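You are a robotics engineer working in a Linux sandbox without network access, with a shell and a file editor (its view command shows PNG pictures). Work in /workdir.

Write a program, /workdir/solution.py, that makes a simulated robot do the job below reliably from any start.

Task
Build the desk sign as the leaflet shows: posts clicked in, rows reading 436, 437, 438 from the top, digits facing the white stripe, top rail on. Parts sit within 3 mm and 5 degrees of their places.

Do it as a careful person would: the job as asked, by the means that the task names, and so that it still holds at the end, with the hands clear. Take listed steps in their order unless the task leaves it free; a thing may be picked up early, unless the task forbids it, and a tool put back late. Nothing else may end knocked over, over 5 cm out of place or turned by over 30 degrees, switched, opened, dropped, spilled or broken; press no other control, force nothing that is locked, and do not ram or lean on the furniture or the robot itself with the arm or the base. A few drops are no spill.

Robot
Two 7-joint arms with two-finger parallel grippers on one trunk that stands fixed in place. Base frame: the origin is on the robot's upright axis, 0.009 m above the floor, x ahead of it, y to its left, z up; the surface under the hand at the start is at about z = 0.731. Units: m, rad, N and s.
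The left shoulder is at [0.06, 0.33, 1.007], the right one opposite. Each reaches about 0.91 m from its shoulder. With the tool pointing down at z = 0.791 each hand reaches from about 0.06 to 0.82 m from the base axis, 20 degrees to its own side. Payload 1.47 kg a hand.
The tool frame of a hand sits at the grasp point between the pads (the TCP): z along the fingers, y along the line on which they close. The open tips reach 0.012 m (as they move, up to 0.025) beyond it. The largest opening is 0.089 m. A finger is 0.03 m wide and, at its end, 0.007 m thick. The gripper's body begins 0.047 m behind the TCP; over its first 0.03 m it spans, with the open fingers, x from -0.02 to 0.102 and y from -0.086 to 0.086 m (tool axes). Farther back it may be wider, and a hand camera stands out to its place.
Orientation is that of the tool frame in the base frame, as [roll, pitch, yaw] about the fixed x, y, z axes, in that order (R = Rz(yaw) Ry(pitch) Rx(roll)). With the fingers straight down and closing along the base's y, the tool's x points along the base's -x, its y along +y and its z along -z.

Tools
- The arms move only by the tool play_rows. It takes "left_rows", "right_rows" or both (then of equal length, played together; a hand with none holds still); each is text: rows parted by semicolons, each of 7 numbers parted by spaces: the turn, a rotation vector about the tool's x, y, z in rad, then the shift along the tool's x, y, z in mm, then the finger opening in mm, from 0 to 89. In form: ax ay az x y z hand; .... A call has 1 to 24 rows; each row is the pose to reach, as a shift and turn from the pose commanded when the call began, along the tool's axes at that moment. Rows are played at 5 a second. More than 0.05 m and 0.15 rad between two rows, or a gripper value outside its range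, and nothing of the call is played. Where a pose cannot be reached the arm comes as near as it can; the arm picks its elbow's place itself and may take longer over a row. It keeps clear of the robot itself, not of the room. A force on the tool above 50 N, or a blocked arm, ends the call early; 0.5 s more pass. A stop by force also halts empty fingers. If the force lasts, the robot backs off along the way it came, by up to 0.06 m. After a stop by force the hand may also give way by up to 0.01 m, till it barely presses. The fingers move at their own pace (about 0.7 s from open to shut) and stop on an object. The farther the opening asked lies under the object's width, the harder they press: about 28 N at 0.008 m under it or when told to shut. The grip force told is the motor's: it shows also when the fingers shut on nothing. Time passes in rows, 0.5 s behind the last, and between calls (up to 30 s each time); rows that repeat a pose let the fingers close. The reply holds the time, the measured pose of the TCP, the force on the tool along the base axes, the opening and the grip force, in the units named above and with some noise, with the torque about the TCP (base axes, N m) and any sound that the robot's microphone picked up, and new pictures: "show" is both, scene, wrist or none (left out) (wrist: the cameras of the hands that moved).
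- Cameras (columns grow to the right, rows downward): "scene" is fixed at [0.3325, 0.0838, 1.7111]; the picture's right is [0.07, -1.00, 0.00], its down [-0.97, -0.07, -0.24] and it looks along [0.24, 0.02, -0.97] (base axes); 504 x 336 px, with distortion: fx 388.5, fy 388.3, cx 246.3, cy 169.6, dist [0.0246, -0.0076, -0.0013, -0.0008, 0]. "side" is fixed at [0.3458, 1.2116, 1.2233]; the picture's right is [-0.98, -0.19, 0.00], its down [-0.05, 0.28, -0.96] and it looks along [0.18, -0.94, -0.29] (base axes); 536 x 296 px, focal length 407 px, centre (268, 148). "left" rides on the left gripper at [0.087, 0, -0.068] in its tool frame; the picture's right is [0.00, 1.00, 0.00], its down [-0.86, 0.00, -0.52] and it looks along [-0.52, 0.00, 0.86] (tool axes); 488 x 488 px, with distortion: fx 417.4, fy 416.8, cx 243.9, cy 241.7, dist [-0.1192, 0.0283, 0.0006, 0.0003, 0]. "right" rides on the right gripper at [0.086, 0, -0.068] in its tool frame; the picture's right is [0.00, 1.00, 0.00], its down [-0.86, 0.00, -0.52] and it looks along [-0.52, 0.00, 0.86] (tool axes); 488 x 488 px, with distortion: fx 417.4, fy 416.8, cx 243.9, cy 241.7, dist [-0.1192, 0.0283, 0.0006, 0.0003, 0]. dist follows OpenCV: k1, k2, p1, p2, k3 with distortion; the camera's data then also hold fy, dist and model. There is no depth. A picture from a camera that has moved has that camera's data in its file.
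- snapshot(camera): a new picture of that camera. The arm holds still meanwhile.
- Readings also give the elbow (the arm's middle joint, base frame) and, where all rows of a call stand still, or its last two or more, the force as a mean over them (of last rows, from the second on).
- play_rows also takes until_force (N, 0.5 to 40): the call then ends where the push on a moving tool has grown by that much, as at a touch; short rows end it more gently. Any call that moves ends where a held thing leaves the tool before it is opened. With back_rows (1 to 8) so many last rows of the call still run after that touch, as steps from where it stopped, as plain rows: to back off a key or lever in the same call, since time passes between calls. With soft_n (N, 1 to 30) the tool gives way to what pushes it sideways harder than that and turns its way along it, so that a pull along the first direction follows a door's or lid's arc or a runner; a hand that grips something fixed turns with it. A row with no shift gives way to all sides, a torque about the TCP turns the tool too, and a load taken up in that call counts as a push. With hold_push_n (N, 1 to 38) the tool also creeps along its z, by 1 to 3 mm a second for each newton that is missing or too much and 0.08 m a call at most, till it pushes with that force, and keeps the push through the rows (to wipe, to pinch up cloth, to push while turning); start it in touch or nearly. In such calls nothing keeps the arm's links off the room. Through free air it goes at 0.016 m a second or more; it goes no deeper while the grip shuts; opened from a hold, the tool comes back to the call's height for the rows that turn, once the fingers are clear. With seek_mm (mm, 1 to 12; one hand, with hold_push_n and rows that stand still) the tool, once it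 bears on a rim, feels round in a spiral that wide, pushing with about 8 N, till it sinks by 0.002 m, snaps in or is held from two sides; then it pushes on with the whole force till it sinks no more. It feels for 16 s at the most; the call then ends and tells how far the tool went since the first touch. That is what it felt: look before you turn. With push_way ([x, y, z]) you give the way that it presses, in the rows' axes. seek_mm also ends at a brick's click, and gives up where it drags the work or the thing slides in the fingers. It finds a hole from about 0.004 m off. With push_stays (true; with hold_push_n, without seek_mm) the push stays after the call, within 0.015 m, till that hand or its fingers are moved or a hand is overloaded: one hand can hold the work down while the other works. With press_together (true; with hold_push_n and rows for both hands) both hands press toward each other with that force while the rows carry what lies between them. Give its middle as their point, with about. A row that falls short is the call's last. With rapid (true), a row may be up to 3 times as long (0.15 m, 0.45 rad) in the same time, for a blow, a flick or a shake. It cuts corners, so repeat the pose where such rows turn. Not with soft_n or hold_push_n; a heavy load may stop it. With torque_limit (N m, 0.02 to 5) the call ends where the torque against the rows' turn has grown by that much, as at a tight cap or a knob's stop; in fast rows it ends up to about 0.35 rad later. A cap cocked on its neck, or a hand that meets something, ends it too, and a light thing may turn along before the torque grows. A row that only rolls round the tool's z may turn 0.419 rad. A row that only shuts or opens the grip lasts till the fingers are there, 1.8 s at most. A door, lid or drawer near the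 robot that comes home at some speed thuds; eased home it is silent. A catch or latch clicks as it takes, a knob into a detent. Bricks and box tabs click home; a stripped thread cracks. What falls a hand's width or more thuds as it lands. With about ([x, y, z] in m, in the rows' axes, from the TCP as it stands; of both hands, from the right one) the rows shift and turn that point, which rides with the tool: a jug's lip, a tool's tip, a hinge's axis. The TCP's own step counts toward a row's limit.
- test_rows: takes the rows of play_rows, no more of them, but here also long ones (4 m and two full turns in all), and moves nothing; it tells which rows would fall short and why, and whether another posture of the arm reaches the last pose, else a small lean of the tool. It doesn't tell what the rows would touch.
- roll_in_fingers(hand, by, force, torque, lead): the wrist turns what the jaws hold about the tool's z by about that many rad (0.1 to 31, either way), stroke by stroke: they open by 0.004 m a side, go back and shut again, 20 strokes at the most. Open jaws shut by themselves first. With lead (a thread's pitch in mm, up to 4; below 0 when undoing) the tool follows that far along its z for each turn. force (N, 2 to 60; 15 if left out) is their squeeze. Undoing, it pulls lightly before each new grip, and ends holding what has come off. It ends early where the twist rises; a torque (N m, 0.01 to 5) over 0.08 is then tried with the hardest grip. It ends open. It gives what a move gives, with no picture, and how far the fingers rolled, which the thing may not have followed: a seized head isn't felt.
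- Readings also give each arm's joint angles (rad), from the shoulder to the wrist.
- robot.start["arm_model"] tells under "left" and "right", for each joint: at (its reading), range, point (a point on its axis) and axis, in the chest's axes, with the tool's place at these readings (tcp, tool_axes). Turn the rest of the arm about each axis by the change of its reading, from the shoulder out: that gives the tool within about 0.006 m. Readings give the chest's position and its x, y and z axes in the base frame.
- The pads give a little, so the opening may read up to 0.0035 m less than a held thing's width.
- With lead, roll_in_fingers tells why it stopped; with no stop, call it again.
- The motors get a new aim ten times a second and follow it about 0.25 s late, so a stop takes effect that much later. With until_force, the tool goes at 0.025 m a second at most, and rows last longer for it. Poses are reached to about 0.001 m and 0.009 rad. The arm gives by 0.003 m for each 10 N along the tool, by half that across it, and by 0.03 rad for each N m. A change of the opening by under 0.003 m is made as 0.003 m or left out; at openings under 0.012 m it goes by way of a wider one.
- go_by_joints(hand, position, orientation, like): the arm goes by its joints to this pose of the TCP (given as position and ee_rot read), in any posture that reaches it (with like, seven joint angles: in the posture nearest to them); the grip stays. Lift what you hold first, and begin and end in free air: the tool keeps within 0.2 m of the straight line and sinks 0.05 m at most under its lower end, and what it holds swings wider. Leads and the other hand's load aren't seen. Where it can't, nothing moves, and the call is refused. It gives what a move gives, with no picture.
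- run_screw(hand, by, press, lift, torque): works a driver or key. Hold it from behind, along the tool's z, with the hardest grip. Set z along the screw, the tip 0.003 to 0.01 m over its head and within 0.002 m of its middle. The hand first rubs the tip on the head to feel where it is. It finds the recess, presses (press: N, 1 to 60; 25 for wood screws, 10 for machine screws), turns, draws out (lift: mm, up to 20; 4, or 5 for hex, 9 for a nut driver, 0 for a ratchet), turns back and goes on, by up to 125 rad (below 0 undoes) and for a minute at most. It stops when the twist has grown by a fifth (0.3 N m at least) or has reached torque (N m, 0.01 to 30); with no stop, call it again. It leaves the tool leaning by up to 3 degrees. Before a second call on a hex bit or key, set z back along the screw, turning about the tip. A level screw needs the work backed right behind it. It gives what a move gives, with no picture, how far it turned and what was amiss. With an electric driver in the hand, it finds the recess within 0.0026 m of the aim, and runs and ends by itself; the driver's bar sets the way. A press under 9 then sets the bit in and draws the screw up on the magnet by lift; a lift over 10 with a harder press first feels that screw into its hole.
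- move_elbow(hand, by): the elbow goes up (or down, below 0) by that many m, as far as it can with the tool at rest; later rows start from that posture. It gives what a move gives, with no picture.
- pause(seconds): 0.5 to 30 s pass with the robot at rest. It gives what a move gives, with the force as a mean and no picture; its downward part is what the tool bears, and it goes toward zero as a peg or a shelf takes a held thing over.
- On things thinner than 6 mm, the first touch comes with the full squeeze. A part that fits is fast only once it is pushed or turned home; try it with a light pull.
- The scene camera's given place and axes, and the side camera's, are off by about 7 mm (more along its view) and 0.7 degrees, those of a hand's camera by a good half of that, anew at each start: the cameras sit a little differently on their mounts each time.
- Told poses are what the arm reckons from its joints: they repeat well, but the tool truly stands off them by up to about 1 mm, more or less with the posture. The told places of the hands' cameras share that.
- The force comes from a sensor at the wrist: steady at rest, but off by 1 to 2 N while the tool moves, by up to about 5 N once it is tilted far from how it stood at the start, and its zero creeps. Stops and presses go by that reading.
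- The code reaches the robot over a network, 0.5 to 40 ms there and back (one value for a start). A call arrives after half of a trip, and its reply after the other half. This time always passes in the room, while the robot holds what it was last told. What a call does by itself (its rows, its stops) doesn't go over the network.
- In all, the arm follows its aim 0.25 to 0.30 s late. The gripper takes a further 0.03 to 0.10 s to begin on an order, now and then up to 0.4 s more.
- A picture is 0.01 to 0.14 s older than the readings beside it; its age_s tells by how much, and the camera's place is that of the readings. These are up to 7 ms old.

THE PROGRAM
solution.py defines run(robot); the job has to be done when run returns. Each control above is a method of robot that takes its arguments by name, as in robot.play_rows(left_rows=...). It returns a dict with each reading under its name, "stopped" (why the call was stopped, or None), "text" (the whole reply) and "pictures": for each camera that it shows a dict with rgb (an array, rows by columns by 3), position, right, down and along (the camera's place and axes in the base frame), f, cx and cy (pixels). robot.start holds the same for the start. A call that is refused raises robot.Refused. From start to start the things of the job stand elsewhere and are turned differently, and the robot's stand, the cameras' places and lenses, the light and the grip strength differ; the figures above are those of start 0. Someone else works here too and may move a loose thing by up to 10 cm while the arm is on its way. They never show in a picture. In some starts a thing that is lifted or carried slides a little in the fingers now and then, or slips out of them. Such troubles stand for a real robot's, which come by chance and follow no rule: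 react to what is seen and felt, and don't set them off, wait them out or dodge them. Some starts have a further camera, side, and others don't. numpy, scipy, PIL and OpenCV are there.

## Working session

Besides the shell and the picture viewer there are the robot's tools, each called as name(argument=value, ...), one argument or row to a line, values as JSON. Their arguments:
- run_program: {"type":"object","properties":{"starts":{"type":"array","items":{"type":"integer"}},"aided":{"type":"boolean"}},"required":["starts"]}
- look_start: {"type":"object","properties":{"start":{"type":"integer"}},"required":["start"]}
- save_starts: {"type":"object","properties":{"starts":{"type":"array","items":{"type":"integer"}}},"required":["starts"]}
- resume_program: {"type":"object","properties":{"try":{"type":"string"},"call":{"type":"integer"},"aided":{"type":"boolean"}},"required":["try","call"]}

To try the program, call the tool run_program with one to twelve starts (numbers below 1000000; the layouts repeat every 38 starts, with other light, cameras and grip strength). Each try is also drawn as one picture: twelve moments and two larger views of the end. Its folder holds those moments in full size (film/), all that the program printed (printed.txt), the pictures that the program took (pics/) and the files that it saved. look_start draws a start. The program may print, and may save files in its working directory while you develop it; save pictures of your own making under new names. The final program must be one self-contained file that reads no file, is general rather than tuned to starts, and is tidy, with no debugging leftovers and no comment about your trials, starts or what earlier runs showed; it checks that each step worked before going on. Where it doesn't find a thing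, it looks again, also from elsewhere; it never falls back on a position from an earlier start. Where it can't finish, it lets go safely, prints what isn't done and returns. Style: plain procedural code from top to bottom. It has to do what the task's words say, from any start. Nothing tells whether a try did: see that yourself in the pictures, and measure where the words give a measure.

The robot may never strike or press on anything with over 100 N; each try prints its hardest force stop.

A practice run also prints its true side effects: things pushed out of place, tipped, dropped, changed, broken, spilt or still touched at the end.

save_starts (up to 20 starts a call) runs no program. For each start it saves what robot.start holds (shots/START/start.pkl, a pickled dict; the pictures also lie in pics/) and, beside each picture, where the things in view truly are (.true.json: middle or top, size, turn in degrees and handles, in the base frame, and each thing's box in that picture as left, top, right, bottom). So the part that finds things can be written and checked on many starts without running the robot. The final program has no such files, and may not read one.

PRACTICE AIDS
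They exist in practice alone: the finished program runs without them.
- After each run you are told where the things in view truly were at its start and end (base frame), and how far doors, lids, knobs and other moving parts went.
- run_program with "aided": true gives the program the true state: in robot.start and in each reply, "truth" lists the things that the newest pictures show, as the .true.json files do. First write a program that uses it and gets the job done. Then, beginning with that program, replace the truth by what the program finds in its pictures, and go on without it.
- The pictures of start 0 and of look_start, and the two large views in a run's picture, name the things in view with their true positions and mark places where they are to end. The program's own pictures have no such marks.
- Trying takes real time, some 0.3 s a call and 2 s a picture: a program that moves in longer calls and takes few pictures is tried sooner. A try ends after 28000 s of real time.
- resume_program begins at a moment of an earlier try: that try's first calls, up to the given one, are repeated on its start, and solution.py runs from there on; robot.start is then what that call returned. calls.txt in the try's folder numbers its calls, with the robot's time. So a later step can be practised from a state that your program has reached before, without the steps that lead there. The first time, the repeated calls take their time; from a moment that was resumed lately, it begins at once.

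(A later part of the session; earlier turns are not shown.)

```bash
cd /workdir && cat src/c_kit.py src/d_cam.py src/e_fit.py src/f_search.py
```

```text
# ---------------------------------------------------------------- the kit
# Proportions in mm; now.scale, which is measured, gives the real sizes. The board's frame has its
# origin on top of the foot, x away from the white stripe, y along the row of sockets and z up.

MAT, TABLE = -22, -32
SOCKETS = (75, 25, -25, -75)
HOLDERS = [(18, y) for y in (225, 165, -165, -225)]
SLOTS = [(x, y) for x in (-128, -55) for y in (258, 200, 142, -142, -200, -258)]
POST_LOW, POST_SHOULDER, POST_TOP = -14, 121, 129       # heights on a seated post
HOLDER_TOP = -7.5
TILE = (6, 44, 40)
RAIL = (22, 172, 16)
ROWS = ("438", "437", "436")                            # from the bottom up

# Colour steps that are expected from outside to inside of an outline.
ANY, BRIGHT, DARK = (0, 0, 0), (1, 1, 1), (-1, -1, -1)
WOOD, NAVY = (1, 0, -1), (-0.5, -0.5, 1)


def edge(start, end, faces, outward, tint, pitch):
    """Sample rows along an edge: point, direction, the two faces that meet there, outward direction, tint."""
    start, end = np.array(start, float), np.array(end, float)
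    count = max(3, int(length(end - start) / pitch))
    points = start + np.outer((np.arange(count) + 0.8) / (count + 0.6), end - start)
    return np.array([[point, unit(end - start), *faces, unit(outward), tint] for point in points])


def box_edges(span, tint=ANY, corner=0, pitch=4, top_only=False):
    """The edges of a box; its upright corners may be rounded."""
    span, rows = np.reshape(span, (3, 2)).astype(float), []
    for along, (a, b) in enumerate(((1, 2), (0, 2), (0, 1))):
        for i, j in itertools.product((0, 1), (0, 1)):
            if (top_only and (along == 2 or j == 0)) or (corner and along == 2):
                continue
            ends = np.zeros((2, 3))
            ends[:, along], ends[:, a], ends[:, b] = span[along] + [corner, -corner], span[a, i], span[b, j]
            faces = np.eye(3)[a] * (2 * i - 1), np.eye(3)[b] * (2 * j - 1)
            rows.append(edge(*ends, faces, faces[0] + faces[1], tint, pitch))
    return np.concatenate(rows)


def mark_edges(x0, x1, y0, y1, z, tint, face=Z, pitch=4):
    """The outline of a stripe or a hole on a level face."""
    sides = (((x0, y0), (x0, y1), -X), ((x1, y0), (x1, y1), X), ((x0, y0), (x1, y0), -Y), ((x0, y1), (x1, y1), Y))
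    return np.concatenate([edge((*a, z), (*b, z), (face, face), outward, tint, pitch) for a, b, outward in sides])


def centred(size):
    return [side * extent / 2 for extent in size for side in (-1, 1)]


def make_shape(spans, edges, hull=None, same=(), alike=(), wobble=(3, 3), colour_weight=0.4):
    """Boxes, edge samples, outer edges and inner points of a thing, and the turns that leave it the same or alike."""
    edges, hull, boxes = np.concatenate(edges), np.concatenate(hull or edges[:1]), blocks(spans, now.scale)
    edges[:, 0] *= MM * now.scale
    hull[:, 0] *= MM * now.scale
    random, volumes = np.random.default_rng(0), boxes[1].prod(1)
    chosen = random.choice(len(volumes), 50, p=volumes / volumes.sum())
    core = boxes[0][chosen, :3, 3] + boxes[1][chosen] * random.uniform(-0.85, 0.85, (50, 3))
    middle = (edges[:, 0].min(0) + edges[:, 0].max(0)) / 2
    same, alike = (frame(middle) @ np.array([np.eye(4), *turns]) @ frame(-middle) for turns in (same, alike))
    return SimpleNamespace(boxes=boxes, edges=edges, hull=hull, core=core, middle=middle, same=same, alike=alike,
                           wobble=wobble, colour_weights=np.full(50, colour_weight))


def build_shapes():
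    foot, stripe = (-29, 29, -95, 95, MAT, 0), (-25.5, -19.1, -88, 88, 0, 0.05)
    plates = [(-165, 45, -300, 300, TABLE, MAT - 0.6), (-162.5, 42.5, -297.5, 297.5, MAT - 1, MAT)]
    racks = [(x - 11, x + 11, y - 86, y + 86, MAT, -14.3) for x in (-128, -55) for y in (200, -200)]
    holders = [(2, 34, y - 50, y + 50, MAT, HOLDER_TOP) for y in (195, -195)]
    edges = [mark_edges(*stripe[:5], BRIGHT, pitch=3), box_edges(foot, DARK, 7, 6, True)]
    edges += [mark_edges(-6.25, 6.25, y - 5.25, y + 5.25, 0, DARK, pitch=2) for y in SOCKETS]
    edges += [box_edges(span, WOOD, 3, 6, True) for span in racks + holders]
    board = make_shape([foot, stripe] + plates + racks + holders, edges)

    flanges = [(x - 2.2, x + 2.2, -7, 7, 0, POST_SHOULDER) for x in (5.8, -5.8)]
    peg, tenon = (-3.2, 3.2, -2.5, 2.5, POST_SHOULDER, POST_TOP), (-5.75, 5.75, -4.75, 4.75, POST_LOW, 0)
    sharp = np.concatenate([box_edges(span) for span in flanges])
    sharp = sharp[(np.abs(sharp[:, 0, 0]) > 5.5) | (sharp[:, 0, 2] < POST_SHOULDER - 5)]       # the grooves flare at the top
    ends = [box_edges(np.add(span, (0, 0, 0, 0, 0.6, -0.6)), pitch=2) for span in (peg, tenon)]
    post = make_shape(flanges + [(-4, 4, -2.5, 2.5, 0, POST_SHOULDER), peg, tenon],
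                      [sharp, ends[0][ends[0][:, 0, 2] > POST_SHOULDER + 1], ends[1][ends[1][:, 0, 2] < -1]],
                      [box_edges(span) for span in ((-8, 8, -7, 7, 0, POST_SHOULDER), peg, tenon)], [turn(Z, 180)],
                      [turn(Z, 90), turn(X, 180), turn(X, 180) @ turn(Z, 90)], ((2.5, 2.5, 7), (2.5, 2.5, 15)))

    half_turns = turn(np.eye(3), 180)
    tile = make_shape([centred(TILE)], [box_edges(centred(TILE), NAVY, pitch=3)], None, half_turns, [turn(X, 90)], (3, 8), 0.6)

    holes = [mark_edges(-3.7, 3.7, y - 3, y + 3, side * RAIL[2] / 2, DARK, side * Z) for y in SOCKETS for side in (1, -1)]
    rail = make_shape([centred(RAIL)], [box_edges(centred(RAIL), ANY, 2)] + holes, None, half_turns, [turn(Y, 90)], ((2.5, 7, 2.5), (2, 15, 2)))

    leaflet = make_shape([(0, 4, -215, 215, 0, 300)], [edge((0, -180, 0), (0, 180, 0), (-X, X), -Z, ANY, 4)], colour_weight=0.6)
    across = np.random.default_rng(0).permutation(np.linspace(-190, 190, 50))
    on_card = np.arange(50) % 2 == 0                    # the others lie on the table in front of it
    leaflet.core = (np.outer(across, Y) + np.where(on_card[:, None], 7 * Z, (-7, 0, -4))) * MM
    leaflet.colour_weights *= np.where(on_card, 1, -1)
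    now.shapes = {"board": board, "post": post, "tile": tile, "rail": rail, "leaflet": leaflet}


def on_board(x, y, z):
    """The pose of a point of the board, given in the kit's proportions."""
    return now.board @ frame(np.array([x, y, z]) * MM * now.scale)


def surroundings():
    """The room beside the work, where things may stand that the program has not looked at."""
    if now.board is None:
        return blocks((150, 1500, -1500, 1500, -200, 0))
    return placed(now.board, blocks([(-300, 400, y, 2 * y, TABLE, 130) for y in (430, -430)]))


def scene_boxes(skip=None, table=True):
    """All that stands in the way, save one part."""
    groups = [placed(frame([0, 0, now.table]), blocks((150, 1500, -1500, 1500, -200, 0)))] if table else []
    if now.board is not None:
        groups.append(placed(now.board, now.shapes["board"].boxes))
    groups += [placed(part.pose, part.shape.boxes) for part in now.parts if part is not skip and part.pose is not None]
    return joined(groups)


# ---------------------------------------------------------------- cameras

def camera_pose(picture):
    axes = np.transpose([picture["right"], picture["down"], picture["along"]])
    return frame(picture["position"], Rotation.from_matrix(axes).as_matrix())


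def photo(name):
    """A new picture with its camera's data and the arms as they stood."""
    picture = now.robot.snapshot(camera=name)["pictures"][name]
    image = cv2.GaussianBlur(picture["rgb"].astype(np.float32), (0, 0), 0.6)
    return SimpleNamespace(name=name, image=image, told=camera_pose(picture),
                           pose=camera_pose(picture) @ now.mount.get(name, np.eye(4)),
                           focal=np.array([picture["f"], picture.get("fy", picture["f"])]),
                           centre=np.array([picture["cx"], picture["cy"]]), lens=picture.get("dist", np.zeros(5)),
                           arms=joined([arm_boxes(hand) for hand in HANDS]))


def project(view, points):
    """Pixels of base-frame points; what lies far outside the view lands outside the picture."""
    local = (points - view.pose[:3, 3]) @ view.pose[:3, :3]
    x, y = np.moveaxis((local[..., :2] / np.maximum(local[..., 2:], 1e-3)).clip(-1.1, 1.1), -1, 0)
    k1, k2, p1, p2, k3 = view.lens
    r2 = x * x + y * y
    gain = 1 + r2 * (k1 + r2 * (k2 + r2 * k3))
    bent = np.stack([x * gain + 2 * p1 * x * y + p2 * (r2 + 2 * x * x), y * gain + p1 * (r2 + 2 * y * y) + 2 * p2 * x * y], -1)
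    return bent * view.focal + view.centre


def inside(view, pixels, border=3):
    return ((pixels > border) & (pixels < np.array(view.image.shape[1::-1]) - 1 - border)).all(-1)


def sample(image, pixels):
    """Image values at a two-dimensional array of pixels."""
    return cv2.remap(image, pixels.astype(np.float32), None, cv2.INTER_LINEAR, borderMode=cv2.BORDER_REPLICATE)


def vantage(hand, target, bearing, slope, distance, must_see=None):
    """Takes a hand's camera as near as may be to a view of the target and returns the picture.

    The bearing is that of the camera from the target (0: on the robot's side, 90: left of it),
    the slope is its angle from straight above.
    """
    options = np.array(list(itertools.product((0, -15, 15, -30, 30, -50, 50), (0, -10, 10, -20), (1, 1.25, 1.6), range(-180, 180, 20))))
    axes = turn(Z, -bearing - options[:, 0]) @ turn(Y, 180 - slope - options[:, 1]) @ turn(Z, 90 + options[:, 3])
    cameras = frame(target) @ axes @ frame(np.outer(-distance * options[:, 2], Z))
    poses = cameras @ np.linalg.inv(now.camera[hand])
    tilt = np.degrees(np.arccos(-poses[:, 2, 2]))
    keep = tilt < 58
    poses, cameras, options, tilt = poses[keep], cameras[keep], options[keep], tilt[keep]
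    angles, room = postures(hand, poses)
    cost = (np.abs(options[:, 0]) / 20 + np.abs(options[:, 1]) / 10 + 4 * (options[:, 2] - 1) + tilt / 60
            + 0.25 * np.abs(angles - joints(hand)).max(1) + 2 * np.maximum(0, 0.6 - room) + np.maximum(0, 0.4 - angles[:, 5]))
    scene, other = scene_boxes(), arm_boxes(OTHER[hand])
    free = (clearance(placed(poses, hand_boxes(OPEN)), joined([scene, other, surroundings()])) > 0.03) & (room > 0.3)
    free &= clearance(link_boxes(hand, angles), joined([scene, other])) > 0.015
    ranked = np.nonzero(free)[0][np.argsort(cost[free])][:150]
    if must_see is not None:
        blocked = [hidden(cameras[k, :3, 3], must_see, joined([scene, other]), -0.002).mean() for k in ranked]
        ranked = ranked[np.argsort(cost[ranked] + 6 * np.array(blocked))]
    now.gap[hand] = OPEN
    for k in ranked[:6]:
        if route(hand, poses[k], angles[k]) is not None:
            travel(hand, poses[k], angles[k])
            return photo(hand)
    raise Trouble("no place for the %s camera" % hand)


# ---------------------------------------------------------------- fitting outlines to pictures

def outline(view, edges, pose):
    """Base-frame points, pixels, outward picture normals and tints of a shape's edge samples."""
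    points, vectors = apply(pose, edges[:, 0]), edges[:, 1:5] @ pose[:3, :3].T
    pixels = project(view, points)
    tangent = project(view, points + MM * vectors[:, 0]) - pixels
    normals = unit(tangent)[:, ::-1] * [1, -1]
    normals *= np.where(((project(view, points + MM * vectors[:, 3]) - pixels) * normals).sum(1) < 0, -1, 1)[:, None]
    facing = np.einsum("nkj,nj->nk", vectors[:, 1:3], unit(view.pose[:3, 3] - points))
    crease = (facing.min(1) > 0) & (length(vectors[:, 1] - vectors[:, 2]) > 0.1)
    usable = (facing.max(1) > 0.1) & inside(view, pixels) & (length(tangent) > 0.2)
    return points, pixels, normals, edges[:, 5] * ~crease[:, None], usable


def find_edges(view, pixels, normals, tints, sigma):
    """Offset along each normal of the likeliest picture edge, and how strong that edge is (0 to 1)."""
    reach = int(2.5 * np.max(sigma)) + 3
    steps = np.arange(-reach, reach + 1)
    across = pixels[:, None] + steps[:, None] * normals[:, None]
    profile = np.mean([sample(view.image, across + k * normals[:, None, ::-1] * [1, -1]) for k in (-1.5, 0, 1.5)], 0)
    inner, outer = profile[:, :-2], profile[:, 2:]
    slope = length(inner - outer)
    before, peak, after = slope[:, :-2], slope[:, 1:-1], slope[:, 2:]
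    offsets = steps[2:-2] + (0.5 * (before - after) / np.minimum(before - 2 * peak + after, -1e-6)).clip(-0.5, 0.5)
    contrast = peak / (length(inner + outer)[:, 1:-1] / 2 + 30)
    step = np.log((profile[:, :-4] + 10) / (profile[:, 4:] + 10))
    right_way = (step * tints[:, None]).sum(-1) > -0.01
    strength = contrast ** 2 / (contrast ** 2 + 0.04 ** 2) * (peak >= before) * (peak > after) * right_way
    index = np.arange(len(pixels)), (strength * np.exp(-0.5 * (offsets / np.reshape(sigma, (-1, 1))) ** 2)).argmax(1)
    return offsets[index], strength[index]


def spread(shift, angle):
    """Information matrix of a twist that is known to within these mm and degrees."""
    return np.diag(np.r_[np.broadcast_to(shift, 3) * MM, np.radians(np.broadcast_to(angle, 3))] ** -2.0)


def fit(views, loose=(), start=4.0, calibrate=False):
    """Moves the board, the loose parts and the cameras till the outlines lie on the pictures' edges.

    loose holds (part, expected pose, information) triples. With calibrate, the board's height, the kit's
    scale and the cameras' mounts are found too. Nothing is stored: the result tells the poses and, for the
    board and each loose part, the share of its outline that was found.
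    """
    moving = [part for part, _, _ in loose]
    anchors = [part for part in now.parts if part.seated and part not in moving]
    bodies = [(now.shapes["board"], now.board, 0)] + [(part.shape, part.pose, 0) for part in anchors]
    bodies += [(part.shape, part.pose, 4 + k) for k, part in enumerate(moving)]
    first_view = 4 + len(loose)
    board = spread(20, (0.05, 0.05, 5)) if calibrate else spread((1.5, 1.5, 0.05), (0.02, 0.02, 0.4))
    mount = spread(3.5, 0.4) if calibrate else spread(0.01, 0.001)
    priors = [board, np.eye(6) / (0.05 if calibrate else 1e-5) ** 2, mount, mount] + [info for _, _, info in loose]
    priors += [spread(0.5, 0.1) if view.name in HANDS else spread(8, 0.8) for view in views]
    mean = np.zeros((len(priors), 6))
    mean[2:4] = [-difference(now.mount[hand], np.eye(4)) * calibrate for hand in HANDS]
    for k, (part, expected, _) in enumerate(loose):
        mean[4 + k] = difference(expected, part.pose)
    state, origin = np.zeros_like(mean), now.board[:3, 3]
    state[first_view:] = [difference(view.pose, view.told @ now.mount.get(view.name, np.eye(4))) for view in views]
    others = [placed(part.pose, part.shape.boxes) for part in now.parts if part.pose is not None and part not in moving]
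    others.append(placed(now.board, now.shapes["board"].boxes))
    visible = {}
    schedule = [*np.geomspace(start, 0.8, 3 + int(3 * np.log(start / 0.8))), 0.8, 0.8]
    for round_, blur in enumerate(schedule):
        mounts = {hand: nudged(now.mount[hand], state[2 + k]) for k, hand in enumerate(HANDS)}
< truncated 1 character >       shift = nudged(now.board, state[0]) @ np.linalg.inv(now.board)
        poses = [shift @ pose if block == 0 else nudged(pose, state[block]) for _, pose, block in bodies]
        solids = joined(others + [placed(pose, part.shape.boxes) for part, pose in zip(moving, poses[1 + len(anchors):])])
        normal = np.zeros((state.size, state.size))
        for k, info in enumerate(priors):
            normal[6 * k:6 * k + 6, 6 * k:6 * k + 6] = info
        right = normal @ (mean - state).ravel()
        found, seen = np.zeros((2, len(views), first_view))
        for v, view in enumerate(views):
            view.pose = nudged(view.told @ mounts.get(view.name, np.eye(4)), state[first_view + v])
            eye, axes = view.pose[:3, 3], view.pose[:3, :3]
            for b, ((shape, _, block), pose) in enumerate(zip(bodies, poses)):
                grown = pose @ np.diag([*np.full(3, 1 + state[1, 0] * (b == 0)), 1])
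                points, pixels, normals, tints, usable = outline(view, shape.edges, grown)
                if round_ in (0, len(schedule) - 3):
                    rest = apply(pose if block else bodies[b][1], shape.edges[:, 0])
                    visible[v, b] = ~(hidden(eye, rest, solids, -0.0003) | hidden(eye, rest, view.arms, 0.001))
                keep = usable & visible[v, b]
                if not keep.any():
                    continue
                points, pixels, normals = points[keep], pixels[keep], normals[keep]
                nearness = np.maximum(1, 0.2 / length(points - eye))
                sigma = blur * nearness
                offsets, strength = find_edges(view, pixels, normals, tints[keep], sigma)
                gradient = np.stack([((project(view, points + 1e-4 * axis) - pixels) * normals).sum(1) / 1e-4 for axis in np.eye(3)], 1)
                rows = np.zeros((len(points), *state.shape))
                rows[:, block] = np.c_[gradient, np.cross(points - (pose[:3, 3] if block else origin), gradient)]
                rows[:, first_view + v] = -np.c_[gradient, np.cross(points - eye, gradient)]
                rows[:, 1, 0] = (gradient * (points - origin)).sum(1) * (b == 0)
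                if view.name in HANDS:
                    rows[:, 2 + HANDS.index(view.name)] = (rows[:, first_view + v].reshape(-1, 2, 3) @ axes).reshape(-1, 6)
                rows = rows.reshape(len(points), -1)
                weights = strength / (1 + (offsets / sigma) ** 2) ** 2 / sigma ** 2
                normal += rows.T @ (rows * weights[:, None])
                right += rows.T @ (weights * offsets)
                found[v, block] += (strength * (np.abs(offsets) < 1.3 * nearness)).sum()
                seen[v, block] += len(points)
        state += np.linalg.solve(normal, right).reshape(state.shape)
    share = found.sum(0) / np.maximum(seen.sum(0), 20)
    return SimpleNamespace(board=nudged(now.board, state[0]), scale=now.scale * (1 + state[1, 0]), mounts=mounts,
                           poses=[nudged(part.pose, state[4 + k]) for k, part in enumerate(moving)],
                           board_share=share[0], shares=share[4:], gains=(found - 0.35 * seen).sum(0)[4:], found=found, seen=seen)


# ---------------------------------------------------------------- searching pictures for a shape

def sight_lines(view):
    """Base-frame directions of every second pixel."""
    height, width = view.image.shape[:2]
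    pixels = np.mgrid[:height:2, :width:2][::-1].transpose(1, 2, 0).astype(float)
    matrix = np.array([[view.focal[0], 0, view.centre[0]], [0, view.focal[1], view.centre[1]], [0, 0, 1]])
    flat = cv2.undistortPoints(pixels.reshape(-1, 1, 2), matrix, np.array(view.lens, float))[:, 0]
    return (unit(np.c_[flat, np.ones(len(flat))]) @ view.pose[:3, :3].T).reshape(*pixels.shape[:2], 3)


def render(view, boxes):
    """For every pixel, the distance to the nearest of the boxes and the number of the face that is met."""
    rays, eye = sight_lines(view), view.pose[:3, 3]
    depth, face = np.full(rays.shape[:2], 9.0), np.zeros(rays.shape[:2])
    for k, (pose, half) in enumerate(zip(*boxes)):
        towards = pose[:3, 3] - eye
        cone = np.sqrt(max(0, 1 - (length(half) / length(towards)) ** 2)) or -1
        near = np.nonzero(rays @ unit(towards) > cone)
        local, origin = rays[near] @ pose[:3, :3] + 1e-12, -towards @ pose[:3, :3]
        low, high = (-half - origin) / local, (half - origin) / local
        entries = np.minimum(low, high)
        enter = entries.max(1)
        hit = (enter > 0) & (enter < np.maximum(low, high).min(1)) & (enter < depth[near])
        near = near[0][hit], near[1][hit]
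        depth[near], face[near] = enter[hit], 3 * k + 1 + entries.argmax(1)[hit]
    return [cv2.resize(a, view.image.shape[1::-1], interpolation=cv2.INTER_NEAREST).astype(np.float32) for a in (depth, face)]


def edge_field(view):
    """Thin picture edges as vectors: the length is the strength, the angle twice that of the normal."""
    smooth = cv2.GaussianBlur(view.image, (0, 0), 0.7)
    dx, dy = (cv2.Sobel(smooth, cv2.CV_32F, *order) / 4 for order in ((1, 0), (0, 1)))
    field = np.dstack([(dx * dx - dy * dy).sum(2), 2 * (dx * dy).sum(2)])
    slope, angle = np.sqrt(length(field)), np.arctan2(field[..., 1], field[..., 0]) / 2
    pixels = np.mgrid[:slope.shape[0], :slope.shape[1]][::-1].transpose(1, 2, 0)
    step = np.dstack([np.cos(angle), np.sin(angle)])
    ridge = (slope >= sample(slope, pixels + step)) & (slope > sample(slope, pixels - step))
    contrast = slope / (length(smooth) + 30)
    return (unit(field) * (ridge * contrast ** 2 / (contrast ** 2 + 0.04 ** 2))[..., None]).astype(np.float32)


def likeness(view, kind):
    """From -1 to 1, how well each pixel's colour suits a tile (navy) or the rest (neutral and lighter than the mat)."""
    tone = np.log(cv2.GaussianBlur(view.image, (0, 0), 1.0) + 10)
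    light = tone.mean(2) - now.mat_light[view.name]
    tone -= now.white[view.name]
    tone -= tone.mean(2, keepdims=True)
    if kind == "tile":
        navy = ((tone @ NAVY - 0.22) / 0.08).clip(-1, 1).astype(np.float32)
        return np.maximum(navy, cv2.morphologyEx(navy, cv2.MORPH_CLOSE, np.ones((9, 9))) / 2)
    lighter = np.maximum((light - 0.06) / 0.1, np.minimum(-0.3, (light + 0.3) / 0.3))
    return np.minimum((0.13 - length(tone)) / 0.06, lighter).clip(-1, 1)


def clues(view, part, erase=True):
    """What a search for a part goes by: edges at three blurs, colour, and the depth of known things.

    With erase, the edges of known things and the print on the leaflet are toned down.
    """
    depth, face = render(view, joined([scene_boxes(part, table=False), view.arms]))
    field, colour = edge_field(view), likeness(view, part.kind)
    if erase:
        square = np.ones((7, 7))
        field[cv2.dilate(face, square) != cv2.erode(face, square)] *= 0.25
        for other in now.parts:
            if other.kind == "leaflet" and other.pose is not None:
                field[cv2.dilate(render(view, placed(other.pose, other.shape.boxes))[1], square) > 0] *= 0.3
    layers = [np.dstack([cv2.GaussianBlur(field, (0, 0), blur) * 2.5 * blur, cv2.GaussianBlur(colour, (0, 0), blur / 2), depth])
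              .astype(np.float32) for blur in (5, 2.5, 1.2)]
    return SimpleNamespace(view=view, layers=layers)


def score(shape, poses, evidence, level, count=60):
    """How well a shape at each of the poses suits the pictures; about 1 at best."""
    if len(poses) > 4000:
        return np.concatenate([score(shape, chunk, evidence, level, count) for chunk in np.array_split(poses, len(poses) // 2000)])
    edges = shape.hull[np.linspace(0, len(shape.hull) - 1, min(count, len(shape.hull))).astype(int)].astype(np.float32)
    poses, (total, looks) = poses.astype(np.float32), np.zeros((2, len(poses)))
    points, ahead = apply(poses, edges[:, 0]), apply(poses, edges[:, 0] + np.float32(MM) * edges[:, 1])
    core = apply(poses, shape.core[:count // 4].astype(np.float32))
    for clue in evidence:
        view, eye = clue.view, clue.view.pose[:3, 3]
        local_eye = ((eye - poses[:, :3, 3])[:, None] @ poses[:, :3, :3])[:, 0]
        rim = np.multiply(*(local_eye @ edges[:, k].T - (edges[:, k] * edges[:, 0]).sum(1) for k in (2, 3))) < 0
        pixels, distance = project(view, points), length(points - eye)
        dx, dy = np.moveaxis(project(view, ahead) - pixels, -1, 0)
        values, size = sample(clue.layers[level], pixels), dx * dx + dy * dy + 1e-9
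        agree = ((values[..., 0] * (dy * dy - dx * dx) - 2 * values[..., 1] * dx * dy) / size).clip(-0.2, 0.9)
        weight = rim * np.sqrt(size) * distance
        shown = inside(view, pixels) & (distance < values[..., 3] + 0.004)
        weight *= shown / (weight.sum(1, keepdims=True) + 1e-9)
        total += (weight * (agree - 0.2)).sum(1)
        pixels = project(view, core)
        values = sample(clue.layers[level], pixels)
        shown = inside(view, pixels) & (length(core - eye) < values[..., 3] + 0.006)
        total += (shape.colour_weights[:count // 4] * values[..., 2] * shown).mean(1)
        looks += np.maximum(shown.mean(1), weight.sum(1))
    return total / (looks + 1)


def climb(shape, seeds, evidence, wobble, keep=150, first=0):
    """Improves the best seeds by ever smaller random changes; wobble turns six normal numbers into a twist."""
    random = np.random.default_rng(0)
    poses = seeds[np.argsort(-score(shape, seeds, evidence, 0, 56))[:keep]]
    for level, size, count in ((0, 1.0, 90), (1, 0.5, 140), (2, 0.25, 200))[first:]:
        values = score(shape, poses, evidence, level, count)
        for _ in range(8):
            twists = size * random.normal(size=(8, len(poses), 6)) * (random.random((8, len(poses), 6)) < 0.5)
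            children = wobble(poses, twists)
            gains = score(shape, children.reshape(-1, 4, 4), evidence, level, count).reshape(8, -1)
            better = gains.max(0) > values
            poses[better], values[better] = children[gains.argmax(0), np.arange(len(poses))][better], gains.max(0)[better]
        order = np.argsort(-values)[:max(6, len(poses) // 3)]
        poses, values = poses[order], values[order]
    return poses, values


def about_own_axes(shift, angle, centre=(0, 0, 0)):
    """A wobble for climb, of these mm and degrees along and about the shape's own axes."""
    sizes = np.r_[np.broadcast_to(shift, 3) * MM, np.radians(np.broadcast_to(angle, 3))]
    return lambda poses, twists: poses @ nudged(frame(centre), twists * sizes) @ frame(np.negative(centre))


def edge_seeds(shape, evidence, count):
    """Poses of a part that put one of its long edges on an unexplained picture edge and its lowest point on the work."""
    random, seeds = np.random.default_rng(1), []
    for clue in evidence:
        view, layer = clue.view, clue.layers[1][::2, ::2]
        rays, eye = sight_lines(view), view.pose[:3, 3]
        ground = apply(np.linalg.inv(now.board), eye + rays * ((now.board[2, 3] - eye[2]) / np.minimum(rays[..., 2:], -0.1))) / MM
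        on_work = (np.abs(ground[..., 0] + 60) < 260) & (np.abs(ground[..., 1]) < 460)
        known = layer[..., 3] * -rays[..., 2] < eye[2] - now.board[2, 3] - 0.004
        colour = cv2.dilate(np.ascontiguousarray(layer[..., 2]), np.ones((5, 5))).clip(0.1, 1)
        interest = (length(layer[..., :2]).clip(0, 0.8) ** 4 * colour ** 2 * on_work * np.where(known, 0.05, 1)).ravel().astype(float) + 1e-12
        index = random.choice(interest.size, count // len(evidence), p=interest / interest.sum())
        ray, field, n = rays.reshape(-1, 3)[index], layer.reshape(-1, 4)[index], len(index)
        angle = np.arctan2(field[:, 1], field[:, 0]) / 2
        plane = unit(np.cross(ray, np.c_[-np.sin(angle), np.cos(angle), np.zeros(n)] @ view.pose[:3, :3].T))
        level = unit(np.cross(plane, Z))
        pitch = random.normal(size=(n, 1)) * random.choice([0.02, 0.2, 0.8], (n, 1))
        along = (level * np.cos(pitch) + np.cross(plane, level) * np.sin(pitch)) * random.choice([-1, 1], (n, 1))
        flat = unit(np.cross(along, Z))
        roll = random.integers(4, size=(n, 1)) * np.pi / 2 + random.normal(size=(n, 1)) * random.choice([0.02, 0.5], (n, 1))
        normal = flat * np.cos(roll) + np.cross(along, flat) * np.sin(roll)
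        edge_ = shape.hull[random.integers(len(shape.hull), size=n)]
        rotation = np.stack([along, normal, np.cross(along, normal)], -1) @ np.stack([edge_[:, 1], edge_[:, 2], np.cross(edge_[:, 1], edge_[:, 2])], 1)
        above = ((edge_[:, 0] * rotation[:, 2]).sum(1) - (rotation[:, 2] @ shape.hull[::3, 0].T).min(1))
        support = now.board[2, 3] + now.scale * MM * random.choice([TABLE, MAT, MAT, -12, 0], n)
        point = eye + ray * ((support + above - eye[2]) / np.minimum(ray[:, 2], -0.1))[:, None]
        seeds.append(frame(point - (rotation @ edge_[:, 0, :, None])[..., 0], rotation))
    return np.concatenate(seeds)


def distinct(shape, poses, count):
    """The first poses that differ from one another by more than the shape's own symmetry."""
    kept = []
    for pose in poses:
        twists = difference(pose @ shape.same, np.array(kept)[:, None]) if kept else np.ones((1, 6))
        if (length(twists * [1, 1, 1, 0.03, 0.03, 0.03]) > 0.004).all():
            kept.append(pose)
    return np.array(kept[:count])


def levelled(shape, pose):
    """The pose turned about the shape's middle till its most nearly upright axis is upright."""
    axis = pose[:3, np.abs(pose[2, :3]).argmax()]
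    middle = pose @ frame(shape.middle)
    return nudged(middle, np.r_[0, 0, 0, np.cross(axis * np.sign(axis[2]), Z)]) @ frame(-shape.middle)


def best_fit(part, candidates, views):
    """Fits the part from each candidate pose: (merit, share of its outline that was found, pose), the best first."""
    results, before = [], part.pose
    for candidate in candidates:
        part.pose = candidate
        result = fit(views, [(part, candidate, spread(5, 8))], 2.5)
        sunk = -clearance(placed(result.poses[0], part.shape.boxes), scene_boxes(part))[0]
        results.append((result.gains[0] / len(views) - 5000 * max(0, sunk - 0.002), result.shares[0], result.poses[0]))
    part.pose = before
    return sorted(results, key=lambda result: -result[0])


def search(part, views, seeds=None):
    """Likely poses of a part that may lie anywhere on the work or near the seeds, as best_fit gives them."""
    evidence, shape = [clues(view, part) for view in views], part.shape
    wobble = about_own_axes(*shape.wobble, shape.middle)
    seeds = edge_seeds(shape, evidence, 60000) if seeds is None else seeds
    candidates = []
    for pose in distinct(shape, climb(shape, seeds, evidence, wobble, 240)[0], 2):
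        for variant in pose @ shape.alike:
            candidates += [climb(shape, np.array([variant] * 6), evidence, wobble, first=1)[0][0]]
    candidates = list(distinct(shape, candidates, 8))
    return best_fit(part, candidates + [levelled(shape, pose) for pose in candidates], views)
```

```bash
cd /workdir && cat src/g_find.py src/h_read.py src/i_plan.py
```

```text
# ---------------------------------------------------------------- finding the work

def foot_picture(pitch, scale):
    """The brightness pattern of the foot's top: dark, with the white stripe and the four sockets."""
    x, y = np.mgrid[36:-36:-pitch / 4, 108:-108:-pitch / 4] / scale - pitch / 8
    picture = np.where((np.abs(x) < 29) & (np.abs(y) < 95), 0, 0.15)
    picture[(np.abs(x + 22.3) < 3.2) & (np.abs(y) < 88)] = 1
    picture[(np.abs(x) < 6) & (np.abs(np.abs(np.abs(y) - 50) - 25) < 5)] = -0.6
    return cv2.resize(picture.astype(np.float32), None, fx=0.25, fy=0.25, interpolation=cv2.INTER_AREA)


def spot_foot(view):
    """The best match of the foot in one picture: how good it is (up to 1), its pose and its scale, at a guessed height."""
    pitch, best = 2.0, (-1, None, None)
    grid = np.mgrid[330:-330:-pitch, 450:-450:-pitch].transpose(1, 2, 0) * MM
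    tone = np.log(view.image.mean(2) + 25)
    detail = lambda image: cv2.GaussianBlur(image, (0, 0), 0.8) - cv2.GaussianBlur(image, (0, 0), 5)
    templates = {scale: detail(foot_picture(pitch, scale)) for scale in np.arange(0.86, 1.17, 0.04)}
    for yaw in np.arange(-36, 37, 1.5):
        plane = frame([0.62, 0.05, now.table + 0.03]) @ turn(Z, yaw)
        pixels = project(view, apply(plane, np.dstack([grid, 0 * grid[..., 0]])))
        from_above = (detail(sample(tone, pixels)) * inside(view, pixels)).astype(np.float32)
        energy = cv2.boxFilter(from_above ** 2, -1, templates[0.86].shape[::-1], anchor=(0, 0), normalize=False)
        for scale, template in templates.items():
            match = cv2.matchTemplate(from_above, template, cv2.TM_CCORR)
            match /= np.sqrt((template ** 2).sum() * (energy[:match.shape[0], :match.shape[1]] + 3))
            _, value, _, (column, row) = cv2.minMaxLoc(match)
            if value > best[0]:
                best = value, plane @ frame([*(grid[row, column] + (pitch / 2 - np.array([36, 108])) * MM), 0]), scale
    return best


def guess_board(views):
    """The board's pose and scale from where the sight lines to the foot meet; each view's camera is shifted to agree."""
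    eyes = np.array([view.pose[:3, 3] for view in views])
    spots = np.array([view.spot[1] for view in views])
    rays = unit(spots[:, :3, 3] - eyes)
    across = np.eye(3) - rays[:, :, None] * rays[:, None]
    weights = length(spots[:, :3, 3] - eyes)[:, None, None] ** -2
    level = 0.3 * np.outer(Z, Z)
    centre = np.linalg.solve((weights * across).sum(0) + level, (weights * across @ eyes[..., None]).sum(0)[:, 0] + level @ spots[0, :3, 3])
    for view, shift in zip(views, (across @ (centre - eyes)[..., None])[..., 0]):
        view.pose = frame(shift) @ view.pose
    scales = [view.spot[2] for view in views] * (eyes[:, 2] - centre[2]) / (eyes[:, 2] - spots[:, 2, 3])
    return frame(centre, Rotation.from_matrix(spots[:, :3, :3]).mean().as_matrix()), np.median(scales)


def note_colours(name, views):
    """The stripe gives a camera's white, the mat its measure of brightness."""
    stripe = [(-22.3, y, 0) for y in range(-80, 81, 4)]
    mat = list(itertools.product(range(-150, -40, 10), range(-100, 101, 10), [MAT]))
    tones = [[], []]
    for view in views:
        for found, points in zip(tones, (stripe, mat)):
            pixels = project(view, apply(now.board, np.array(points) * MM * now.scale))
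            found.extend(np.log(sample(view.image, pixels[None])[0] + 10)[inside(view, pixels) & (view.name == name)])
    now.white[name], now.mat_light[name] = np.percentile(tones[0], 70, axis=0), np.median(np.mean(tones[1], 1))


def find_leaflet(leaflet, views):
    """The leaflet leans back behind the board; its lower edge on the table gives its place."""
    leaflet.pose = None
    grid = np.array(list(itertools.product(range(50, 260, 4), range(-160, 161, 40), range(-30, 31, 2))))
    seeds = on_board(0, 0, TABLE + 1) @ frame(np.c_[grid[:, :2] * MM, np.zeros(len(grid))]) @ turn(Z, grid[:, 2]) @ turn(Y, 30)
    wobble = lambda poses, twists: nudged(poses, twists * [0.003, 0.02, 0, 0, 0, 0.015])
    poses, values = climb(leaflet.shape, seeds, [clues(view, leaflet, erase=False) for view in views], wobble, 40)
    if values[0] > 0.1:
        leaflet.pose = poses[0]


# ---------------------------------------------------------------- reading the tiles

GLYPHS = {                                              # 20 rows of 16 dots, 1.5 mm apart
    "2": "000007e01ff01ff83e7c3c3c003c0038007800f001f007c00f801f001e003ff83ffc3ffc3ff80000",
    "3": "000007e00ff81ff83e7c3c3c003c007803f803f003f8007c003c383c3c3c3e7c1ff80ff000800000",
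    "4": "000000f801f801f803f803f807780f780e781c783c7838787ffe7ffe7ffe00780078007800300000",
    "5": "00001ff81ff83ff83c003c003c003ff03ff83ffc3c3c003c003c003c3c3c3ffc1ff80ff001c00000",
    "6": "000007e00ff01ff81e781c303c003de03ff03ff83e7c3c3c3c3c3c3c1c3c1f7c0ff80ff001c00000",
    "7": "00003ffc3ffc3ffc003c0078007800f000e001e003c003c003800780078007800700070006000000",
    "8": "000007e01ff81ff83c3c3c3c3c3c1c781ff80ff01ff83c3c3c3c3c3c3c3c3c3c1ff80ff003c00000",
}


def tile_face(digit):
    """The print on a tile: the digit and the line under it."""
    face = np.zeros((24, 24), np.float32)
    face[:20, 4:20] = np.unpackbits(np.frombuffer(bytes.fromhex(GLYPHS[digit]), np.uint8)).reshape(20, 16)
    face[21:23, 3:21] = 0.7
    return cv2.GaussianBlur(face, (0, 0), 0.6).ravel()


def read_face(tile, pose, view):
    """The digit that the front of a tile at this pose shows best, how well (up to 1), and how much of it is in view."""
    z, y = np.mgrid[17.25:-18:-1.5, 17.25:-18:-1.5].reshape(2, -1)
    points = apply(pose, np.c_[np.full(len(z), -TILE[0] / 2), y, z] * MM * now.scale)
    eye = view.pose[:3, 3]
    shown = inside(view, project(view, points)) & ~hidden(eye, points, joined([scene_boxes(tile), view.arms]))
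    if shown.mean() < 0.3 or unit(pose[:3, 3] - eye) @ pose[:3, 0] < 0.25:
        return None, 0.0, 0.0
    shifts = np.array(list(itertools.product([0], (-1, 0, 1), (-1, 0, 1)))) * 0.8 * MM @ pose[:3, :3].T
    tones = sample(view.image, project(view, points[shown] + shifts[:, None]))[..., :2].mean(2)
    faces = np.array([tile_face(digit)[shown] for digit in GLYPHS])
    grain = 0.15 * tones.mean() + 3
    tones, faces = tones - tones.mean(1, keepdims=True), faces - faces.mean(1, keepdims=True)
    match = (unit(faces) @ tones.T / np.sqrt((tones ** 2 + grain ** 2).sum(1))).max(1)
    return list(GLYPHS)[match.argmax()], match.max(), shown.mean()


def orient(tile, views):
    """Turns a tile's frame so that its digit is upright on the front, or else so that a blank side is the back."""
    turns = np.concatenate([tile.shape.same, turn(X, 90) @ tile.shape.same])
    readings = [(*read_face(tile, tile.pose @ turned, view), turned) for turned in turns for view in views]
    digit, match, _, turned = max(readings, key=lambda reading: reading[1])
    if match > 0.7:
        tile.pose, tile.known = tile.pose @ turned, True
        return digit
    _, _, shown, turned = max(readings[:4 * len(views)], key=lambda reading: reading[2])
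    if shown > 0.5:
        tile.pose = tile.pose @ turned @ turn(Z, 180)
    return None


# ---------------------------------------------------------------- choosing grasps

PLAY = 0.009            # how much wider than a part the fingers open
STANDOFF = 0.06         # how far a hand comes in and draws back along its fingers
HAND_OVER = 9.0         # the cost of passing a part to the other hand


def finger_room(width):
    """The space that a hand takes at a part: shut on it, open, and drawn back."""
    wide = hand_boxes(width + PLAY)
    return joined([hand_boxes(width), wide] + [placed(frame(-back * Z), wide) for back in (STANDOFF / 2, STANDOFF)])


def make_grips(span, families):
    """Tool poses in a part's frame, their widths and their costs; span is the box that the pads bear on.

    A family gives the closing axis, points of the part, how far the tips go past them, and a cost for each point.
    """
    span, poses, widths, costs = np.reshape(span, (3, 2)) * MM * now.scale, [], [], []
    for axis, points, depths, extras in families:
        width, closing = span[axis, 1] - span[axis, 0], np.eye(3)[axis]
        facing = frame(rotation=np.transpose([np.roll(closing, -1), closing, np.roll(closing, 1)]))
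        pad = np.array(list(itertools.product(range(-11, 12, 2), [0], np.arange(-29.5, 0)))) * MM + tip_depth(width) * Z
        palm = hand_boxes(width + PLAY)
        for (point, extra), depth, flip in itertools.product(zip(points, extras), depths, (0, 180)):
            ring = frame(np.array(point) * MM * now.scale) @ facing @ turn(Y, np.arange(0, 360, 15)) @ turn(Z, flip)
            ring = ring @ frame((depth * MM - tip_depth(width)) * Z)
            touching = apply(ring, pad)
            area = 2.0 * ((touching > span[:, 0]) & (touching < span[:, 1])).all(-1).sum(1)
            keep = (area > 45) & (clearance(placed(ring, palm), blocks(span / MM)) > 0.002)
            poses, widths, costs = poses + list(ring[keep]), widths + [width] * keep.sum(), costs + list(extra + 200 / area[keep])
    return SimpleNamespace(poses=np.array(poses), widths=np.array(widths), costs=np.array(costs))


def build_grips():
    along_post, along_rail = [(0, 0, z) for z in (110, 90, 65, 40, 12)], [(0, y, 0) for y in range(-75, 76, 25)]
    post = [(axis, along_post, (4, 10), np.arange(5) * 0.2 + 0.3 * axis) for axis in (0, 1)]
    tile = [(0, [(0, 0, 10), (0, 0, -10), (0, 12, 0), (0, -12, 0)], [7], [0] * 4),
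            (1, [(0, 0, 13), (0, 0, 0), (0, 0, -13)], (0.7, 2), [1] * 3), (2, [(0, 0, 0)], (0.7, 2), [2])]
    rail = [(axis, along_rail, (2, 6), np.abs(along_rail)[:, 1] / 30) for axis in (0, 2)]
    now.grips = {"post": make_grips((-8, 8, -7, 7, 0, POST_SHOULDER), post), "tile": make_grips(centred(TILE), tile),
                 "rail": make_grips(centred(RAIL), rail)}


def finger_gaps(poses, widths, obstacles):
    """The least gap between the obstacles and a hand that takes or leaves a part at each pose."""
    gaps = np.zeros(len(poses))
    for width in np.unique(widths):
        gaps[widths == width] = clearance(placed(poses[widths == width], finger_room(width)), obstacles, 0.012)
    return gaps


def rate(poses, widths, obstacles):
    """For each hand, the cost of taking or leaving a part with the tool at each pose; infinite where it can't."""
    widths, tilt = np.broadcast_to(widths, len(poses)), np.degrees(np.arccos((-poses[:, 2, 2]).clip(-1, 1)))
    gaps, costs = np.zeros(len(poses)), {hand: np.full(len(poses), np.inf) for hand in HANDS}
    gaps[tilt < 100] = finger_gaps(poses[tilt < 100], widths[tilt < 100], obstacles)
    free = np.nonzero(gaps > 0.0004)[0]
    if len(free):
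        poses = poses[free]
        crowded = clearance(placed(poses @ frame(-STANDOFF * Z), hand_boxes(0.03)), surroundings()) < 0
        common = (tilt[free] / 45) ** 2 + 0.003 / (gaps[free] + 0.001) + 3 * crowded
        for hand in HANDS:
            angles, room = postures(hand, poses)
            for away in (poses @ frame(-STANDOFF * Z), raised(poses, 0.06)):
                room = np.minimum(room, postures(hand, away, angles)[1])
            possible = (room > 0.15) & (clearance(link_boxes(hand, angles), obstacles) > 0.01)
            costs[hand][free] = np.where(possible, common + 8 * np.maximum(0, 0.55 - room), np.inf)
    return costs


def place(part):
    return on_board(*part.place)


def entry(part):
    """How far over its place a part is when it first meets what takes it."""
    heights = {"post": -POST_LOW, "tile": POST_TOP + TILE[2] / 2 - part.place[2], "rail": POST_TOP - POST_SHOULDER}
    return heights[part.kind] * MM * now.scale


def releases(part):
    """The poses in which the part may be let go, and their costs. A tile slides the rest of the way in its grooves."""
    if part.kind == "tile":
        return raised(place(part), entry(part) - np.array([36, 30, 25, 20]) * MM * now.scale), np.array([0, 0.3, 1, 3])
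    return place(part) @ part.shape.same, np.zeros(len(part.shape.same))


def placing_costs(part, grasps, widths):
    """For each hand, the costs of putting the part in its place: a row for each release, a column for each grasp."""
    poses, extras = releases(part)
    costs = rate((poses[:, None] @ grasps).reshape(-1, 4, 4), np.tile(widths, len(poses)), scene_boxes(part))
    return {hand: costs[hand].reshape(len(poses), -1) + extras[:, None] for hand in HANDS}


def rank_grasps(part, taking):
    """(cost, hand, grasp, width), the best first, from each hand's costs of taking the part by each of its grips.

    A grasp in which the part can't be placed counts with the cost of passing it on to the other hand.
    """
    grips, options = now.grips[part.kind], []
    placing = {hand: costs.min(0) for hand, costs in placing_costs(part, grips.poses, grips.widths).items()}
    taking = {hand: costs + grips.costs + min(part.troubles, 2) * now.random.random(len(costs)) for hand, costs in taking.items()}
    for hand, costs in taking.items():
        options += [(total, hand, k) for k, total in enumerate(costs + placing[hand]) if total < np.inf]
    if not options or min(options)[0] > HAND_OVER:
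        for hand, costs in taking.items():
            onward = np.minimum(placing[OTHER[hand]] + grips.costs, 20)
            useful = np.argsort(onward)[:60]
            for k in [k for k in np.argsort(costs)[:40] if costs[k] < np.inf]:
                fits = finger_gaps(grips.poses[useful], grips.widths[useful], placed(grips.poses[k], finger_room(grips.widths[k]))) > 0.003
                options.append((costs[k] + HAND_OVER + onward[useful][fits].min(initial=21), hand, k))
    return [(total, hand, grips.poses[k], grips.widths[k]) for total, hand, k in sorted(options)]


def picking_costs(part):
    grips = now.grips[part.kind]
    return rate(part.pose @ grips.poses, grips.widths, scene_boxes(part))


def in_the_air(part):
    """Poses of all sorts for a held part in the free air over the mat, and what they cost the hand that holds it."""
    points = apply(now.board, np.array([(-110, y, 170) for y in (-130, -50, 30)] * 1000) * MM)
    poses = frame(points, Rotation.random(len(points), 0).as_matrix()) @ frame(-part.shape.middle)
    costs = air_costs(part, part.hand, poses @ np.linalg.inv(part.in_hand), part.width)
    return poses[costs < np.inf], costs[costs < np.inf]


def air_costs(part, hand, poses, width):
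    """As rate, for a hand that is to come from its own side."""
    return rate(poses, width, scene_boxes(part))[hand] + 6 * np.maximum(0, SIDE[hand] * poses[:, 1, 2] + 0.3)
```

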